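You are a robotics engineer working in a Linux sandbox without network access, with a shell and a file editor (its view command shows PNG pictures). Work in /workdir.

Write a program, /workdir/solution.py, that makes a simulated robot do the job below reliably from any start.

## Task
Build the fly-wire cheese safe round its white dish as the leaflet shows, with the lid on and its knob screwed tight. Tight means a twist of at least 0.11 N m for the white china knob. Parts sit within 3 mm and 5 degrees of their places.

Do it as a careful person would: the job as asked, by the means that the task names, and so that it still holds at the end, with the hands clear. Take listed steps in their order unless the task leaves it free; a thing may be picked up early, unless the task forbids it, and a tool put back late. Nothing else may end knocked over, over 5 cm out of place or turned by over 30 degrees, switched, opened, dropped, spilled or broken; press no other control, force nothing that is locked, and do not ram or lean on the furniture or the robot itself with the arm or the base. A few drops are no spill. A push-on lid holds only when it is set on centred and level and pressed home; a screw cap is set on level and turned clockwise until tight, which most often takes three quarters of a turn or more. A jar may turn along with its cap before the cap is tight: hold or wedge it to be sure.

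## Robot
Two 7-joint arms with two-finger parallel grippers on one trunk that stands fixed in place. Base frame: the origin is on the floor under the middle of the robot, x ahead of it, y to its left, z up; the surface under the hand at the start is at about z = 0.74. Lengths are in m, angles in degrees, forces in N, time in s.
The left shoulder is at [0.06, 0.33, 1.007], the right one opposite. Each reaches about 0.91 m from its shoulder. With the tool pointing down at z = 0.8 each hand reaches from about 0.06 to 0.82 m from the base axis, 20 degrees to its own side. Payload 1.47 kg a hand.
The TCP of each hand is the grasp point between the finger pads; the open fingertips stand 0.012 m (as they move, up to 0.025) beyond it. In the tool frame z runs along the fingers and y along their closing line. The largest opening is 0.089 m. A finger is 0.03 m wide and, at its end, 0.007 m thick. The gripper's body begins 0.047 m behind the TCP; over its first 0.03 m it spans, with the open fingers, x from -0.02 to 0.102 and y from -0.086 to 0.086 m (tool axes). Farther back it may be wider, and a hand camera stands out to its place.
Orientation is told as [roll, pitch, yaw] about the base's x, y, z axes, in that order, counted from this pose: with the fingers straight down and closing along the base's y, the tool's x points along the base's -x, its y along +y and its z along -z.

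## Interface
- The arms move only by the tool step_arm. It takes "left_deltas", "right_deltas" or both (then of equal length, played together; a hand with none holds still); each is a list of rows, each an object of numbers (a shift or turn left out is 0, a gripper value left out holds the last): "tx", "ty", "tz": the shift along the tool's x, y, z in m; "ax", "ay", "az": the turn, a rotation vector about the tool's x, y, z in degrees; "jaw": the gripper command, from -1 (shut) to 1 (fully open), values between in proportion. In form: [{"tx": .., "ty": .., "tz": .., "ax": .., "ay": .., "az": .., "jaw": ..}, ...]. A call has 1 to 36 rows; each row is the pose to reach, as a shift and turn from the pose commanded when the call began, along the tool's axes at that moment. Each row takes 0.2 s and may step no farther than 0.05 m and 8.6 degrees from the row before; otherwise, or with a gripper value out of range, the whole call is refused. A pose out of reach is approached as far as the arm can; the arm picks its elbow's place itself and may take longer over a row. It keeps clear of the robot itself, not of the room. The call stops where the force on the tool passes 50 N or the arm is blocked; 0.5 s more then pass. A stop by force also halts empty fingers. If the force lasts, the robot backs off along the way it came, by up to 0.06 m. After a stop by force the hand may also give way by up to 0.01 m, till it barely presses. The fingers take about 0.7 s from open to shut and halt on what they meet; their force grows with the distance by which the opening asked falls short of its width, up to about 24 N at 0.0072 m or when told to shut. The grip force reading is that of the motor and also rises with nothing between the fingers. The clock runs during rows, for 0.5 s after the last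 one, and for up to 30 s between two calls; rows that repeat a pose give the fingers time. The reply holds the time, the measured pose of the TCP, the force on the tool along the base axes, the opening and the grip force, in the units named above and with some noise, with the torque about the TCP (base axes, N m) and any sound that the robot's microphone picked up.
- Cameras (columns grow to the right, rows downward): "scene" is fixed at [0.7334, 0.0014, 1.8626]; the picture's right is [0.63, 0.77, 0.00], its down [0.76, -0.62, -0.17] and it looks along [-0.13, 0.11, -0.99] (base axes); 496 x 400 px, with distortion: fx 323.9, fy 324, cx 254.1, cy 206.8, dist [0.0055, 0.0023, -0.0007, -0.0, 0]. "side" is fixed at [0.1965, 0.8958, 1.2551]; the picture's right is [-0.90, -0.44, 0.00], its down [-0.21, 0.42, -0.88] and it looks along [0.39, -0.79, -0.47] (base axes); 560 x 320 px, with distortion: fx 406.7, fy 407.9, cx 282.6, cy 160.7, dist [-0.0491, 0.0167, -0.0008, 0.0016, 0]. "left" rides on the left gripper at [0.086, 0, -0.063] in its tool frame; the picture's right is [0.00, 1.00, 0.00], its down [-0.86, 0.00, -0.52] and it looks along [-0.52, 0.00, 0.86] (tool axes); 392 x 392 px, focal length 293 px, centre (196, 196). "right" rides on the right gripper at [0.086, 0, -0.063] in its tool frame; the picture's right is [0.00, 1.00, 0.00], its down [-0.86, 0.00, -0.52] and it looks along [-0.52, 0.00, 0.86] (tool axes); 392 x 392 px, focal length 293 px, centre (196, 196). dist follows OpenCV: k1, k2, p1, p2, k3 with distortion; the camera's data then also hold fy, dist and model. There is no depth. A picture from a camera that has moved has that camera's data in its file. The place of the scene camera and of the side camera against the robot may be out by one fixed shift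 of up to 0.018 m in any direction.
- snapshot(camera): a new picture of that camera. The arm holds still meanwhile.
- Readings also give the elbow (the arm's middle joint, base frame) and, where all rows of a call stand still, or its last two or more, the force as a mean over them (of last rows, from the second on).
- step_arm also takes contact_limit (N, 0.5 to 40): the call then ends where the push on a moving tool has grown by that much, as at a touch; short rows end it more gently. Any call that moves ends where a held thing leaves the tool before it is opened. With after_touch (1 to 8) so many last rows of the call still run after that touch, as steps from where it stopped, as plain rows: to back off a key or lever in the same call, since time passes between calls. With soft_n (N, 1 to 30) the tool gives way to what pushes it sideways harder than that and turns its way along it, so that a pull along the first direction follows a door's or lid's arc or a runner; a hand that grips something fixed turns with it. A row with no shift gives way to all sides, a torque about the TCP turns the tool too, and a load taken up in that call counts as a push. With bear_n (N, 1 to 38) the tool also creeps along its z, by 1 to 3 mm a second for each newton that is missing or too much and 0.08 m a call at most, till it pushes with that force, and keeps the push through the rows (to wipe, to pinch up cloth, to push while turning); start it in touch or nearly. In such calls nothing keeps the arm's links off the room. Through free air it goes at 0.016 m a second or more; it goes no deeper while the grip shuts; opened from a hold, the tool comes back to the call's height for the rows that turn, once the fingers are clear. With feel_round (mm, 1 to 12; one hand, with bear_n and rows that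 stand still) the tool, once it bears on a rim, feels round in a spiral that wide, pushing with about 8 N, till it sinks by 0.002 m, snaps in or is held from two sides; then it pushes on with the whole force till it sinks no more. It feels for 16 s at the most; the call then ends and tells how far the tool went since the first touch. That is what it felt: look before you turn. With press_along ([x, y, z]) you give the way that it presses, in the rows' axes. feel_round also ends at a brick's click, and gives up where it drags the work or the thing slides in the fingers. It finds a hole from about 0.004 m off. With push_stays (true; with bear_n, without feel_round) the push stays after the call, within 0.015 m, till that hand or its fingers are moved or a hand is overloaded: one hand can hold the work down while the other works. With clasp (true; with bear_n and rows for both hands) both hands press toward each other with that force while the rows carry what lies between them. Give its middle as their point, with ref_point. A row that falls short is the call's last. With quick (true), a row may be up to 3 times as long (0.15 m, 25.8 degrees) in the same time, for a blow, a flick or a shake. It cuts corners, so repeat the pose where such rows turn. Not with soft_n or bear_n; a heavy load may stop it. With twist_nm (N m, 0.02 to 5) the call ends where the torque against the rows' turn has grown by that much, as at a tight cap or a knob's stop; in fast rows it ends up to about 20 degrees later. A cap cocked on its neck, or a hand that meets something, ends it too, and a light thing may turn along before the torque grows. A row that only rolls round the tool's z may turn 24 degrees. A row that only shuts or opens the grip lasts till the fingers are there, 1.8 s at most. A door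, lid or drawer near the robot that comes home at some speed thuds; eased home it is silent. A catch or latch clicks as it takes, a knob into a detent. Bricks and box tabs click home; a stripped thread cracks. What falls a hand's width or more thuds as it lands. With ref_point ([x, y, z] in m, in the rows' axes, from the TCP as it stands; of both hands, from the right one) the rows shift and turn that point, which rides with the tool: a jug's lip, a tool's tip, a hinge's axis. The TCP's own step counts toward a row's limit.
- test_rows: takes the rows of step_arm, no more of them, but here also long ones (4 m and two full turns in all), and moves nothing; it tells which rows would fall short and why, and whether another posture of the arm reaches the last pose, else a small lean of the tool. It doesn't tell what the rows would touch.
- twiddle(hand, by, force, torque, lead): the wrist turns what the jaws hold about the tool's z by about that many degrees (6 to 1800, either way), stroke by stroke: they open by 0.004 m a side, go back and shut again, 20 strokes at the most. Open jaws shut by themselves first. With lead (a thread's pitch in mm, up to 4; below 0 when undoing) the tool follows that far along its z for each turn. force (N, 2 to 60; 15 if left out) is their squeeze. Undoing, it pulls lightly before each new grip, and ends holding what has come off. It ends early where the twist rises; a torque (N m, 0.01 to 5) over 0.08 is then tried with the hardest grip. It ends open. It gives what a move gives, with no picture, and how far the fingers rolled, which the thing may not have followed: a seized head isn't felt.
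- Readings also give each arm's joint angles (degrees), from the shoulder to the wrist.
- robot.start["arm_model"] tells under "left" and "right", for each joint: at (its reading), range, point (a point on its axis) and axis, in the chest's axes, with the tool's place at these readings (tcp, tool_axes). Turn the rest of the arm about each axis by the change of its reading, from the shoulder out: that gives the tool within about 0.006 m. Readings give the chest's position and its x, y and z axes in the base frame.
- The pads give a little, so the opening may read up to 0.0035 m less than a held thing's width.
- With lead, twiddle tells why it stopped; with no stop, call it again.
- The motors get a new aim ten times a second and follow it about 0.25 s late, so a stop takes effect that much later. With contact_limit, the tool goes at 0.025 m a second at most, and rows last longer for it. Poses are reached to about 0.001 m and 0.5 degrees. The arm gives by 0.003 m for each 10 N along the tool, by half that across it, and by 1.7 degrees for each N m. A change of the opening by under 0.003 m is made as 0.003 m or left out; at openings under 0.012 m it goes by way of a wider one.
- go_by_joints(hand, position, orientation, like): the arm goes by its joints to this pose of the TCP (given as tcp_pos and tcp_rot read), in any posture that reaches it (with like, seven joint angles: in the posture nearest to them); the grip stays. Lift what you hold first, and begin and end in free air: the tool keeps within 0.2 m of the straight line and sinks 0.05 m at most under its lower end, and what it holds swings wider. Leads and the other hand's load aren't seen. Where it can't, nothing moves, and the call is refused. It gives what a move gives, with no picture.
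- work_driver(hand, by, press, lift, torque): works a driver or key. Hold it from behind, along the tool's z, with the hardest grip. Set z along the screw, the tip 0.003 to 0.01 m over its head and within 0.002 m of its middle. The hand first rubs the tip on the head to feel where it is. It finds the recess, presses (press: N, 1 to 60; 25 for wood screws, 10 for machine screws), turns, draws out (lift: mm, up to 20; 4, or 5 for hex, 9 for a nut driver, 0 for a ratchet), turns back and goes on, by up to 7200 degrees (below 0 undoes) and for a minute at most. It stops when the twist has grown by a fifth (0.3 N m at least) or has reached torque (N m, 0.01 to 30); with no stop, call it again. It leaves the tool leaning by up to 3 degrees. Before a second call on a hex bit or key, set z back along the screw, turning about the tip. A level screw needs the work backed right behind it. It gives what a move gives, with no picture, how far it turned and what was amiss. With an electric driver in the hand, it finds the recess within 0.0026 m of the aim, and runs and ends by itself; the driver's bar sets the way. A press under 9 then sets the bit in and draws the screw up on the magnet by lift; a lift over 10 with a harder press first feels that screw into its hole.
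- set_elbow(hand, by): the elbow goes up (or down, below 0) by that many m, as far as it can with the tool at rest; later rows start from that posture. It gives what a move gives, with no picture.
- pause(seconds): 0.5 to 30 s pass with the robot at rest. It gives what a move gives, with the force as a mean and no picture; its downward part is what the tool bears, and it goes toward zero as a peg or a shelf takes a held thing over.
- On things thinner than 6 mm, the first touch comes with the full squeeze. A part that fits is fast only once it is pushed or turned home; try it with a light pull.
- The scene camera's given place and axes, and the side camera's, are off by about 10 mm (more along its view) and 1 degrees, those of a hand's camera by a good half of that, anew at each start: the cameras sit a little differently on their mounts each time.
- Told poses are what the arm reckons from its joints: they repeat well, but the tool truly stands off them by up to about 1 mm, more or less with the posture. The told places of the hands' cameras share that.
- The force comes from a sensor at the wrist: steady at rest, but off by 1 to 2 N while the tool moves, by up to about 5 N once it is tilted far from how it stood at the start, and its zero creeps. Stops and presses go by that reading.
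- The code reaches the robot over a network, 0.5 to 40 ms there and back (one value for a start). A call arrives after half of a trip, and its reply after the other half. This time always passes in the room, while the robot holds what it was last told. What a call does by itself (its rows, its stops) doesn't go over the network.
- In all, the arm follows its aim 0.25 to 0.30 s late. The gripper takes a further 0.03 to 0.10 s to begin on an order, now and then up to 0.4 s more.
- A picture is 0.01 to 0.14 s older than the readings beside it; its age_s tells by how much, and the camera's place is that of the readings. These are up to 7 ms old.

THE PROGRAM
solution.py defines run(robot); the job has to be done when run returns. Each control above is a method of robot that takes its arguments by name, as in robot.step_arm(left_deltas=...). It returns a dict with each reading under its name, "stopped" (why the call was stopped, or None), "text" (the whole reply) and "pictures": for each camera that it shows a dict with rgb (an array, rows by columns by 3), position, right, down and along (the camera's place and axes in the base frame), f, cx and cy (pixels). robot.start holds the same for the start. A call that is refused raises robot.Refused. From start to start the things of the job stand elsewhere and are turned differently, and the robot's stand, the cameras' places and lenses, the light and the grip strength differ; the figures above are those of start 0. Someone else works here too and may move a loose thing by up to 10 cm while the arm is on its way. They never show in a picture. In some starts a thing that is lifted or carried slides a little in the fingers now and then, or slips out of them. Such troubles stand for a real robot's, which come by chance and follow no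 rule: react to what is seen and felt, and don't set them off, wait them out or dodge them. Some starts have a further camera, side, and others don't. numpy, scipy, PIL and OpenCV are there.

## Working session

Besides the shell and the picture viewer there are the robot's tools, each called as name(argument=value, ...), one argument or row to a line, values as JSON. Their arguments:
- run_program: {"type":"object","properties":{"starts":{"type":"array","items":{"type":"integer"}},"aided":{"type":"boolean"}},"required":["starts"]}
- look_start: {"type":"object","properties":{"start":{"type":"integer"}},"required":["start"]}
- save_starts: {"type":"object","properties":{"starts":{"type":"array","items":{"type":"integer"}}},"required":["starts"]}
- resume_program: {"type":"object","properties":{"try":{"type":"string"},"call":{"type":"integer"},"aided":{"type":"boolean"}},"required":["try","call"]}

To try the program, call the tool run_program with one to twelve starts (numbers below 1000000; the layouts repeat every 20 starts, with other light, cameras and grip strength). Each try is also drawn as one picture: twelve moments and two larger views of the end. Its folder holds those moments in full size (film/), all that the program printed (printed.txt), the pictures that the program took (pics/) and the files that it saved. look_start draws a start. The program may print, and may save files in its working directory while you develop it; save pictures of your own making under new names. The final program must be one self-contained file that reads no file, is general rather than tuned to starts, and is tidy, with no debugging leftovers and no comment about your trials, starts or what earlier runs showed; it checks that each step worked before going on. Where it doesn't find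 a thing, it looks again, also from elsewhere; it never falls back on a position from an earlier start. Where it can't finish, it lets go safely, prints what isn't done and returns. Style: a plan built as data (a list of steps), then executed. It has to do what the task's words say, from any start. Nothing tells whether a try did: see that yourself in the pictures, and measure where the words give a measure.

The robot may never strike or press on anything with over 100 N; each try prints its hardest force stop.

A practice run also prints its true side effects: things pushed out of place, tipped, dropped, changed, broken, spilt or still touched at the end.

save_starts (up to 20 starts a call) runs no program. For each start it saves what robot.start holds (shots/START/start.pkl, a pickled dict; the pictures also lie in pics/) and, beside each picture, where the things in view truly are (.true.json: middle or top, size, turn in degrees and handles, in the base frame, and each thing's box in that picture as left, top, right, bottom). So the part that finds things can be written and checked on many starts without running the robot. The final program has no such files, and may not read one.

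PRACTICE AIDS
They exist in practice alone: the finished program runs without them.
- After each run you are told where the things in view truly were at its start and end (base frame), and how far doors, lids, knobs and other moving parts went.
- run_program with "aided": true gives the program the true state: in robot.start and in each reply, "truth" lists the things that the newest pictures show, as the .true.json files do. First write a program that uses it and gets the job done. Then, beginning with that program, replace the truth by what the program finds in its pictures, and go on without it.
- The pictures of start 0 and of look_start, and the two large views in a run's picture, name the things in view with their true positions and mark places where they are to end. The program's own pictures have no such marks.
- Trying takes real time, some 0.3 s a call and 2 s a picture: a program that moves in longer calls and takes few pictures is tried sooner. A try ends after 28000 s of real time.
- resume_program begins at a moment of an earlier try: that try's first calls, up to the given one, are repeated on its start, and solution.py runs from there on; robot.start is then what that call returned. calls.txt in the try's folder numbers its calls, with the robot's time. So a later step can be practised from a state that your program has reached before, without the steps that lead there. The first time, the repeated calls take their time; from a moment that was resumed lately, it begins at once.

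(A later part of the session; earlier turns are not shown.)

```bash
cd /workdir; ls -la . src dev runs; cat src/*.py
```

```text
.:
total 44
drwxr-xr-x  8 agent agent 4096 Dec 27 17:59 .
drwxr-xr-x 22 root  root  4096 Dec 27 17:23 ..
drwxr-xr-x  2 agent agent 4096 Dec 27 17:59 dev
-rw-r--r--  1 agent agent  694 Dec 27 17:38 ov.py
drwxr-xr-x  2 agent agent 4096 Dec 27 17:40 pics
drwxr-xr-x  6 agent agent 4096 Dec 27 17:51 runs
drwxr-xr-x 22 agent agent 4096 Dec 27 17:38 shots
-rw-r--r--  1 agent agent 8121 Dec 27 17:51 solution.py
drwxr-xr-x  2 agent agent 4096 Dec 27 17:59 src
drwxr-xr-x  3 agent agent 4096 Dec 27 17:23 start0

dev:
total 68
drwxr-xr-x 2 agent agent 4096 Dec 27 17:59 .
drwxr-xr-x 8 agent agent 4096 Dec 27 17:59 ..
-rw-r--r-- 1 agent agent 1830 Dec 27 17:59 c1.py
-rw-r--r-- 1 agent agent  293 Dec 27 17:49 cal3.pkl
-rw-r--r-- 1 agent agent 4827 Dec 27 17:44 explib.py
-rw-r--r-- 1 agent agent 1560 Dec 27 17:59 lib.py
-rw-r--r-- 1 agent agent 1180 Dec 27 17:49 m1.py
-rw-r--r-- 1 agent agent 1035 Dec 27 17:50 m2.py
-rw-r--r-- 1 agent agent 1358 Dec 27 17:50 m3.py
-rw-r--r-- 1 agent agent 2170 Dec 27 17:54 m4.py
-rw-r--r-- 1 agent agent 1205 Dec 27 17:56 m5.py
-rw-r--r-- 1 agent agent  765 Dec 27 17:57 m6.py
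-rw-r--r-- 1 agent agent 3783 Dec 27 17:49 meas.py
-rw-r--r-- 1 agent agent  826 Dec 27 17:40 mont.py
-rw-r--r-- 1 agent agent  457 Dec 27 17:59 mount3.pkl
-rw-r--r-- 1 agent agent  951 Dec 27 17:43 t_kin.py

runs:
total 24
drwxr-xr-x 6 agent agent 4096 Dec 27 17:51 .
drwxr-xr-x 8 agent agent 4096 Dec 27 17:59 ..
drwxr-xr-x 4 agent agent 4096 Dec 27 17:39 002_start4
drwxr-xr-x 4 agent agent 4096 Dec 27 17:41 003_start0
drwxr-xr-x 4 agent agent 4096 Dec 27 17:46 004_start3
drwxr-xr-x 4 agent agent 4096 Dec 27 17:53 005_start3

src:
total 36
drwxr-xr-x 2 agent agent 4096 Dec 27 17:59 .
drwxr-xr-x 8 agent agent 4096 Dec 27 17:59 ..
-rw-r--r-- 1 agent agent 1950 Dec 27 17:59 00_head.py
-rw-r--r-- 1 agent agent 9431 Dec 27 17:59 10_shapes.py
-rw-r--r-- 1 agent agent 8742 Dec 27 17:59 20_vision.py
"""Builds the fly-wire cheese safe: dish, four posts, four panels, top frame, lid and knob.

Things are found by their colours and then measured by fitting their edges to the pictures of the
hand cameras. Grips and ways are chosen for reach and clearance. Lengths are in m, angles in degrees.
"""
from itertools import product

import cv2
import numpy as np
from scipy.spatial.transform import Rotation

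TABLE = 0.74
UP = np.array([0.0, 0.0, 1.0])


class Trouble(Exception):
    """A step has not worked."""


# ---------------------------------------------------------------------------------------- poses

def pose(x=0.0, y=0.0, z=0.0, yaw=0.0, pitch=0.0, roll=0.0):
    """The 4 x 4 matrix of a shift and of turns about x, y and z."""
    (cy, cp, cr), (sy, sp, sr) = (f(np.radians([yaw, pitch, roll])) for f in (np.cos, np.sin))
    return np.array([[cy * cp, cy * sp * sr - sy * cr, cy * sp * cr + sy * sr, x],
                     [sy * cp, sy * sp * sr + cy * cr, sy * sp * cr - cy * sr, y],
                     [-sp, cp * sr, cp * cr, z],
                     [0.0, 0.0, 0.0, 1.0]])


def inverse(m):
    out = np.eye(4)
    out[:3, :3] = m[:3, :3].T
    out[:3, 3] = -m[:3, :3].T @ m[:3, 3]
    return out


def carry(m, points):
    return np.asarray(points) @ m[:3, :3].T + m[:3, 3]


def shifted(m, by):
    out = m.copy()
    out[:3, 3] += by
    return out


def unit(v):
    return v / np.maximum(np.linalg.norm(v, axis=-1, keepdims=True), 1e-12)


def yaw_of(m):
    return np.degrees(np.arctan2(m[1, 0], m[0, 0]))


def lean_of(m):
    return np.degrees(np.arccos(np.clip(m[2, 2], -1, 1)))


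def apart(a, b):
    """The distance and the angle between two poses."""
    cosine = (np.trace(a[:3, :3].T @ b[:3, :3]) - 1) / 2
    return np.linalg.norm(a[:3, 3] - b[:3, 3]), np.degrees(np.arccos(np.clip(cosine, -1, 1)))


def spread(low, high, step):
    return np.linspace(low, high, max(2, int(np.ceil(abs(high - low) / step)) + 1))


# --------------------------------------------------------------------------------------- shapes

def rectangle(hx, hy, x=0.0, y=0.0):
    return [(x + hx, y + hy), (x - hx, y + hy), (x - hx, y - hy), (x + hx, y - hy)]


def circle(radius, sides, x=0.0, y=0.0):
    radius /= np.cos(np.pi / sides)
    return [(x + radius * np.cos(a), y + radius * np.sin(a)) for a in np.arange(sides) * 2 * np.pi / sides]


class Shape:
    """What a camera sees of a thing (edges and round flanks) and the blocks that it fills."""

    def __init__(self, spacing=0.004, rounding=0.0004):
        self.spacing, self.rounding = spacing, rounding
        self.edges = np.zeros((0, 4, 3))
        self.flanks = np.zeros((0, 4))
        self.blocks = np.zeros((0, 2, 3))

    def edge(self, a, b, face, other):
        """An edge between two faces, each given as its normal times its width."""
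        a, b = np.array(a, float), np.array(b, float)
        length = np.linalg.norm(b - a)
        count = max(1, int(round((length - 0.002) / self.spacing)))
        rows = [[a + (b - a) * (0.5 + ((i + 0.5) / count - 0.5) * (1 - 0.002 / length)), unit(b - a), face, other]
                for i in range(count)]
        self.edges = np.concatenate([self.edges, rows])
        return self

    def prism(self, outline, low, high, parts="top", brim=0.02):
        """Edges of an upright prism; a clockwise outline makes a hole."""
        corners = np.c_[outline, np.zeros(len(outline))]
        sides = np.roll(corners, -1, 0) - corners
        normals = unit(np.cross(sides, UP))
        for i, (corner, side, normal) in enumerate(zip(corners, sides, normals)):
            if "top" in parts:
                self.edge(corner + high * UP, corner + side + high * UP, brim * UP, normal * (high - low))
            if "foot" in parts:
                self.edge(corner + low * UP, corner + side + low * UP, -brim * UP, normal * (high - low))
            if "sides" in parts and np.cross(sides[i - 1], side)[2] > 0:
                self.edge(corner + low * UP, corner + high * UP, normal * np.linalg.norm(side),
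                          normals[i - 1] * np.linalg.norm(sides[i - 1]))
        return self

    def flank(self, profile):
        """A surface of revolution from (radius, height) points, foot first."""
        rows = []
        for (r0, z0), (r1, z1) in zip(profile, profile[1:]):
            count = max(1, int(np.hypot(r1 - r0, z1 - z0) / 0.0015))
            rows += [[r0 + (r1 - r0) * t, z0 + (z1 - z0) * t, *unit(np.array([z1 - z0, r0 - r1]))]
                     for t in (np.arange(count) + 0.5) / count]
        self.flanks = np.concatenate([self.flanks, rows])
        return self

    def block(self, hx, hy, low, high, x=0.0, y=0.0):
        self.blocks = np.concatenate([self.blocks, [[[x, y, (low + high) / 2], [hx, hy, (high - low) / 2]]]])
        return self

    def outline(self, eye, focal):
        """Points and directions of the lines that show to an eye given in the shape's frame."""
        point, along, face, other = self.edges.transpose(1, 0, 2)
        view = unit(eye - point)
        slant = np.linalg.norm(np.cross(along, view), axis=1)
        scale = focal / np.linalg.norm(eye - point, axis=1) / np.maximum(slant, 0.05)
        widths = np.array([(face * view).sum(1), (other * view).sum(1)]) * scale
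        shown = (widths > 2.5).any(0) & ~((widths > 0.5) & (widths < 2.5)).any(0) & (slant > 0.15)
        corner = unit(face) + unit(other)
        across = unit(np.cross(along, view))
        across *= np.sign((across * corner).sum(1, keepdims=True))
        bulge = np.where((widths > 0).all(0)[:, None], unit(corner), across)
        points, ways = [(point + self.rounding * (bulge - corner))[shown]], [along[shown]]
        radius, height, out, up = self.flanks.T
        cosine = (radius - up * (eye[2] - height) / np.maximum(out, 1e-6)) / max(np.hypot(*eye[:2]), 1e-6)
        for sign in (-1, 1):
            angle = np.arctan2(eye[1], eye[0]) + sign * np.arccos(np.clip(cosine, -1, 1))
            point = np.c_[radius * np.cos(angle), radius * np.sin(angle), height]
            normal = np.c_[out * np.cos(angle), out * np.sin(angle), up]
            points.append(point[np.abs(cosine) < 1])
            ways.append(unit(np.cross(normal, eye - point))[np.abs(cosine) < 1])
        return np.concatenate(points), np.concatenate(ways)


BASE_TOP, RECESS_DEPTH, RECESS_RADIUS, PITCH = 0.022, 0.005, 0.0305, 0.072
POST_LENGTH, TENON, PEG = 0.104, 0.016, 0.011
PANEL_HALF, PANEL_HEIGHT = 0.0665, 0.104
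FRAME_TOP, PLUG, PLATE_TOP, BOSS_TOP, STUD_TOP = 0.014, 0.007, 0.015, 0.027, 0.039
DISH_RADIUS, DISH_TOP, KNOB_RADIUS, KNOB_TOP = 0.047, 0.029, 0.016, 0.029
CORNERS = [(-PITCH, -PITCH), (PITCH, -PITCH), (PITCH, PITCH), (-PITCH, PITCH)]
POST_SLOTS = [pose(x, 0, 0.022) for x in (-0.081, -0.027, 0.027, 0.081)]
PANEL_SLOTS = [pose(0, y, 0.006) for y in (-0.069, -0.023, 0.023, 0.069)]


def make_shapes():
    base = Shape().prism(rectangle(0.09, 0.09), 0, BASE_TOP).block(0.09, 0.09, 0, BASE_TOP)
    base.prism(circle(RECESS_RADIUS, 32)[::-1], BASE_TOP - RECESS_DEPTH, BASE_TOP)
    frame = Shape().prism(rectangle(0.085, 0.085), 0, FRAME_TOP).prism(rectangle(0.06, 0.06)[::-1], 0, FRAME_TOP)
    for x, y in CORNERS:
        base.spacing = 0.002
        base.prism(rectangle(0.0062, 0.0062, x, y)[::-1], 0, BASE_TOP)
        frame.prism(circle(0.0038, 8, x, y)[::-1], 0, FRAME_TOP)
    for side in (-0.0725, 0.0725):
        frame.block(0.085, 0.0125, 0, FRAME_TOP, y=side).block(0.0125, 0.085, 0, FRAME_TOP, x=side)

    half, groove, floor = 0.01, 0.0036, 0.005
    section = [(-half, -half), (half, -half), (half, -groove), (floor, -groove), (floor, groove), (half, groove),
               (half, half), (groove, half), (groove, floor), (-groove, floor), (-groove, half), (-half, half)]
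    post = Shape(0.0015, 0.0002).prism(section, 0, POST_LENGTH, "top foot")
    post.spacing = 0.006
    post.prism(section, 0, POST_LENGTH, "sides").block(half, half, 0, POST_LENGTH)
    post.flank([(0.0035, POST_LENGTH + 0.001), (0.0035, POST_LENGTH + 0.007), (0.002, POST_LENGTH + PEG)])
    post.block(0.003, 0.003, POST_LENGTH, POST_LENGTH + PEG).block(0.0058, 0.0058, -TENON, 0)

    bar, thick = 0.014, 0.003
    panel = Shape(0.004, 0.0008).prism(rectangle(PANEL_HALF, thick), 0, PANEL_HEIGHT, "top foot sides", 2 * thick)
    for sign in (-1, 1):
        x, z = sign * (PANEL_HALF - bar), PANEL_HEIGHT / 2 + sign * (PANEL_HEIGHT / 2 - bar)
        panel.block(bar / 2, thick, 0, PANEL_HEIGHT, x=x + sign * bar / 2)
        panel.block(PANEL_HALF, thick, *sorted([z, z + sign * bar]))
        panel.spacing = 0.001
        panel.edge((sign * PANEL_HALF, -thick, PANEL_HEIGHT), (sign * PANEL_HALF, thick, PANEL_HEIGHT),
                   0.1 * UP, (sign * 0.1, 0, 0))

    lid = Shape(0.004, 0.0015).prism(rectangle(0.075, 0.075), PLUG, PLATE_TOP, "top foot")
    lid.flank([(0.012, PLATE_TOP + 0.001), (0.012, BOSS_TOP - 0.001)])
    lid.flank([(0.003, BOSS_TOP + 0.001), (0.003, STUD_TOP - 0.002)])
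    lid.block(0.075, 0.075, PLUG, PLATE_TOP).block(0.059, 0.059, 0, PLUG)
    lid.block(0.009, 0.009, PLATE_TOP, BOSS_TOP).block(0.002, 0.002, BOSS_TOP, STUD_TOP)

    dish = Shape(0.004, 0.0004).prism(circle(DISH_RADIUS, 48), 0.018, DISH_TOP, brim=0.003)
    dish.prism(circle(DISH_RADIUS - 0.003, 48)[::-1], 0.008, DISH_TOP, brim=0.003)
    dish.block(0.021, 0.021, 0, 0.008).block(0.033, 0.033, 0.008, DISH_TOP - 0.002)

    knob = Shape(0.002, 0.0008).prism(circle(KNOB_RADIUS, 32), 0.0145, 0.023, "foot")
    knob.flank([(0.011, 0.001), (0.011, 0.012)]).flank([(KNOB_RADIUS, 0.0155), (KNOB_RADIUS, 0.023)])
    knob.flank([(KNOB_RADIUS * np.cos(a) ** 0.6, 0.023 + 0.006 * np.sin(a) ** 0.9) for a in np.linspace(0, 1.5, 40)])
    knob.block(0.008, 0.008, 0, 0.0145).block(0.0115, 0.0115, 0.0145, 0.027)

    post_rack = Shape(0.005).prism(rectangle(0.1, 0.03), 0, 0.022).block(0.1, 0.03, 0, 0.022)
    panel_rack = Shape(0.005).prism(rectangle(0.08, 0.085), 0, 0.02).block(0.08, 0.085, 0, 0.02)
    return dict(base=base, frame=frame, post=post, panel=panel, lid=lid, dish=dish, knob=knob,
                post_rack=post_rack, panel_rack=panel_rack)


SHAPES = make_shapes()
WIDEST = 0.0887


def fingertip(opening):
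    """How far the fingertips stand beyond the TCP."""
    return np.interp(opening, [0, 0.012, 0.025, 0.04, 0.06, 0.075, WIDEST],
                     [0.0245, 0.0253, 0.0253, 0.0242, 0.0213, 0.0174, 0.0123])


def finger_shape(opening, dims=(0.014, 0.001, 0.0, 0.016, 0.007, 0.0)):
    """The two fingers, in the tool's frame."""
    pad, short, gap, plate, thick, longer = dims
    shape, tip = Shape(0.0015, 0), fingertip(opening) + longer
    for sign in (-1, 1):
        inner, outer, inward = sign * (opening / 2 + gap), sign * (opening / 2 + thick), (0, -sign * 0.03, 0)
        shape.edge((-pad, inner, tip - 0.036), (-pad, inner, tip - 0.005), inward, (-0.03, 0, 0))
        shape.edge((-0.01, inner, tip - short), (0.01, inner, tip - short), inward, 0.03 * UP)
        shape.edge((plate, outer, tip - 0.016), (plate, outer, tip - 0.004), (0.03, 0, 0), (0, sign * 0.03, 0))
        shape.block(0.0165, 0.0042, tip - 0.046, tip + 0.001, y=sign * (opening / 2 + 0.0034))
        shape.block(0.012, 0.004, tip - 0.05, tip - 0.004, y=sign * (opening / 2 + 0.01))
        shape.block(0.02, 0.014, tip - 0.065, tip - 0.042, y=sign * (opening / 2 + 0.016))
    return shape


# ------------------------------------------------------------------------------------- pictures

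class Picture:
    """A picture with its camera. `tool` and `opening` are given for the camera of a hand."""

    def __init__(self, data, camera=None, tool=None, opening=None):
        self.rgb, self.tool, self.opening = np.asarray(data["rgb"]), tool, opening
        self.focal = np.array([data["f"], data.get("fy", data["f"])])
        self.centre = np.array([data["cx"], data["cy"]]) - 0.5
        self.lens = np.array(data.get("dist", np.zeros(5)), float)
        self.camera = told_camera(data) if camera is None else camera
        colours = cv2.cvtColor(self.rgb.astype(np.float32), cv2.COLOR_RGB2YCrCb) * np.float32([1, 2, 2])
        self.colours = cv2.GaussianBlur(colours, (0, 0), 0.7)
        steps = np.linalg.norm(self.colours[1:] - self.colours[:-1], axis=2)
        self.grain = max(1.0, float(np.median(steps)))

    def pixels(self, seen):
        """Where points given in the camera's frame show."""
        x, y = np.moveaxis(seen[..., :2] / np.maximum(seen[..., 2:], 1e-3), -1, 0)
        if self.lens.any():
            k1, k2, p1, p2, _ = self.lens
            r2 = np.minimum(x * x + y * y, 1.5)
            grow = 1 + k1 * r2 + k2 * r2 * r2
            x, y = (x * grow + 2 * p1 * x * y + p2 * (r2 + 2 * x * x),
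                    y * grow + 2 * p2 * x * y + p1 * (r2 + 2 * y * y))
        return np.stack([x, y], -1) * self.focal + self.centre

    def project(self, points):
        return self.pixels(carry(inverse(self.camera), points))

    def inside(self, pixels, border=2):
        return ((pixels > border) & (pixels < np.array(self.rgb.shape[1::-1]) - 1 - border)).all(-1)

    def fingers(self):
        """The fingers in this picture, as (shape, pose) pairs."""
        return [] if self.tool is None else [(finger_shape(self.opening), self.tool)]

    def steepness(self, pixels, normals, reach):
        """How fast the colour changes across lines, at half pixels out to `reach` on both sides."""
        offsets = np.arange(-reach - 1, reach + 1.25, 0.5)
        line = pixels[:, None] + normals[:, None] * offsets[:, None]
        along = (normals[:, ::-1] * (-1, 1))[:, None]
        runs = sum(sample(self.colours, line + k * along, cv2.INTER_CUBIC) for k in (-1.2, 0, 1.2)) / 3
        return offsets[1:-1], np.linalg.norm(runs[:, 2:] - runs[:, :-2], axis=2) / self.grain


def told_camera(data):
    camera = pose(*data["position"])
    camera[:3, :3] = Rotation.from_matrix(np.array([data["right"], data["down"], data["along"]]).T).as_matrix()
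    return camera


def sample(image, pixels, way=cv2.INTER_LINEAR):
    pixels = np.clip(pixels, -1e4, 1e4).astype(np.float32)
    return cv2.remap(image, pixels[..., 0], pixels[..., 1], way, borderMode=cv2.BORDER_REPLICATE)


def hidden(points, eye, things):
    """Which points lie behind the blocks of (shape, pose) pairs."""
    covered = np.zeros(len(points), bool)
    for shape, place in things:
        back = inverse(place)
        start = carry(back, points)
        way = carry(back, eye) - start
        way = np.where(np.abs(way) < 1e-9, 1e-9, way)[:, None]
        middle, half = shape.blocks[:, 0] - start[:, None], shape.blocks[:, 1] - 0.0006
        a, b = (middle - half) / way, (middle + half) / way
        enter, leave = np.minimum(a, b).max(2), np.maximum(a, b).min(2)
        covered |= ((leave > np.maximum(enter, 0)) & (enter < 1)).any(1)
    return covered


class Fit:
    """Fits shapes to the edges in pictures.

    `layout(x)` gives a (picture, camera, shape, pose) row for each sight, and `doubt` tells how far
    each entry of x may be from zero. `cover` lists other (shape, pose) pairs that may hide something.
    """

    def __init__(self, layout, doubt, cover=(), search=True):
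        self.layout, self.doubt, self.cover = layout, np.array(doubt, float), list(cover)
        self.x = np.zeros(len(self.doubt))
        self.support, self.count, self.shares = 0.0, 0, []
        self.error = self.doubt.copy()
        for width in (1.0, 0.35) if search else ():
            self.scan(width)
        for reach in (3.0, 2.0, 1.5, 1.5):
            self.refine(reach)

    def lines(self):
        """The lines in view: picture, pixels, normals and how far each entry of x moves them."""
        rows = self.layout(self.x)
        steps = [self.layout(self.x + step) for step in np.diag(self.doubt * 1e-3)]
        for i, (picture, camera, shape, place) in enumerate(rows):
            points, ways = shape.outline(carry(inverse(place), camera[:3, 3]), picture.focal[0])
            things = [(s, p) for other, _, s, p in rows if other is picture] + self.cover + picture.fingers()
            if shape.rounding:
                shown = ~hidden(carry(place, points), camera[:3, 3], things)
                points, ways = points[shown], ways[shown]
            seen = inverse(camera) @ place
            shown = picture.inside(picture.pixels(carry(seen, points)), 3)
            points, ways = points[shown], ways[shown]
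            pixels = picture.pixels(carry(seen, points))
            normals = unit(picture.pixels(carry(seen, points + 1e-4 * ways)) - pixels)[:, ::-1] * (-1, 1)
            moved = [picture.pixels(carry(inverse(step[i][1]) @ step[i][3], points)) for step in steps]
            yield picture, pixels, normals, np.array([((m - pixels) * normals).sum(1) for m in moved]).T * 1e3

    def scan(self, width):
        """Tries many values of x at once and keeps the one that lays most lines on edges."""
        lines = [line for line in self.lines() if len(line[1])]
        if not lines:
            return
        slopes = np.concatenate([line[3] for line in lines]).astype(np.float32)
        reach = int(np.clip(2.5 * width * np.percentile(np.linalg.norm(slopes, axis=1), 90), 3, 60))
        steep = np.concatenate([p.steepness(pixels, normals, reach)[1] for p, pixels, normals, _ in lines])
        steep = np.pad(steep / (steep + 4), ((0, 0), (1, 1)), constant_values=0.2).astype(np.float32)
        pick = np.arange(0, len(steep), 1 + len(steep) // 400)
        random, now = np.random.default_rng(0), self.x / self.doubt
        best = np.zeros((1, len(now)))
        for size, blur in ((1.0, 0.05), (0.4, 0.03), (0.15, 0.015), (0.05, 0.005), (0.02, 0.002)):
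            tries = random.normal(size=(4000, len(now))) * size * width + best[random.integers(len(best), size=4000)]
            tries = np.concatenate([best, tries]).astype(np.float32)
            soft = cv2.GaussianBlur(steep[pick], (0, 1), max(0.6, 2 * blur * reach), sigmaY=0.01)
            index = np.clip(np.rint(2 * (tries @ slopes[pick].T + reach) + 2), 0, steep.shape[1] - 1).astype(int)
            score = soft[np.arange(len(pick)), index].mean(1) - 0.002 * ((tries + now) ** 2).sum(1)
            best = tries[np.argsort(-score)[:25]]
        self.x = self.x + best[0] * self.doubt

    def refine(self, reach):
        """Moves the lines onto the nearest edges, by robust least squares."""
        slopes, misses, found, owner = [], [], [], []
        for i, (picture, pixels, normals, slope) in enumerate(self.lines()):
            if len(pixels):
                offsets, steep = picture.steepness(pixels, normals, reach)
                left, middle, right = steep[:, :-2], steep[:, 1:-1], steep[:, 2:]
                worth = np.sqrt(middle) * np.exp(-(offsets[1:-1] / (reach + 0.5)) ** 2) * (middle >= right) * (middle > left)
                at = np.arange(len(pixels)), worth.argmax(1)
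                a, b, c = left[at], middle[at], right[at]
                misses.append(offsets[1:-1][at[1]] + np.clip(0.25 * (a - c) / np.minimum(a - 2 * b + c, -1e-6), -0.5, 0.5))
                found.append(np.clip((b - 1.3) / 2, 0, 1) * (worth[at] > 0))
                slopes.append(slope)
                owner.append(np.full(len(pixels), i))
        if not slopes:
            return
        slopes, misses, found, owner = map(np.concatenate, (slopes, misses, found, owner))
        now, step = self.x / self.doubt, np.zeros(len(self.x))
        for _ in range(6):
            weights = 2 * found / (1 + ((misses - slopes @ step) / (0.25 * reach)) ** 2)
            normal = slopes.T @ (weights[:, None] * slopes) + np.eye(len(step))
            step = np.linalg.solve(normal, slopes.T @ (weights * misses) - now)
        self.x = self.x + step * self.doubt
        self.error = np.sqrt(np.diag(np.linalg.inv(normal))) * self.doubt
        good = found * (np.abs(misses - slopes @ step) < 0.8)
        self.support, self.count = good.mean(), len(good)
        self.shares = [(good[owner == i].sum() / max(1, (owner == i).sum()), (owner == i).sum())
                       for i in range(len(self.layout(self.x)))]
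```

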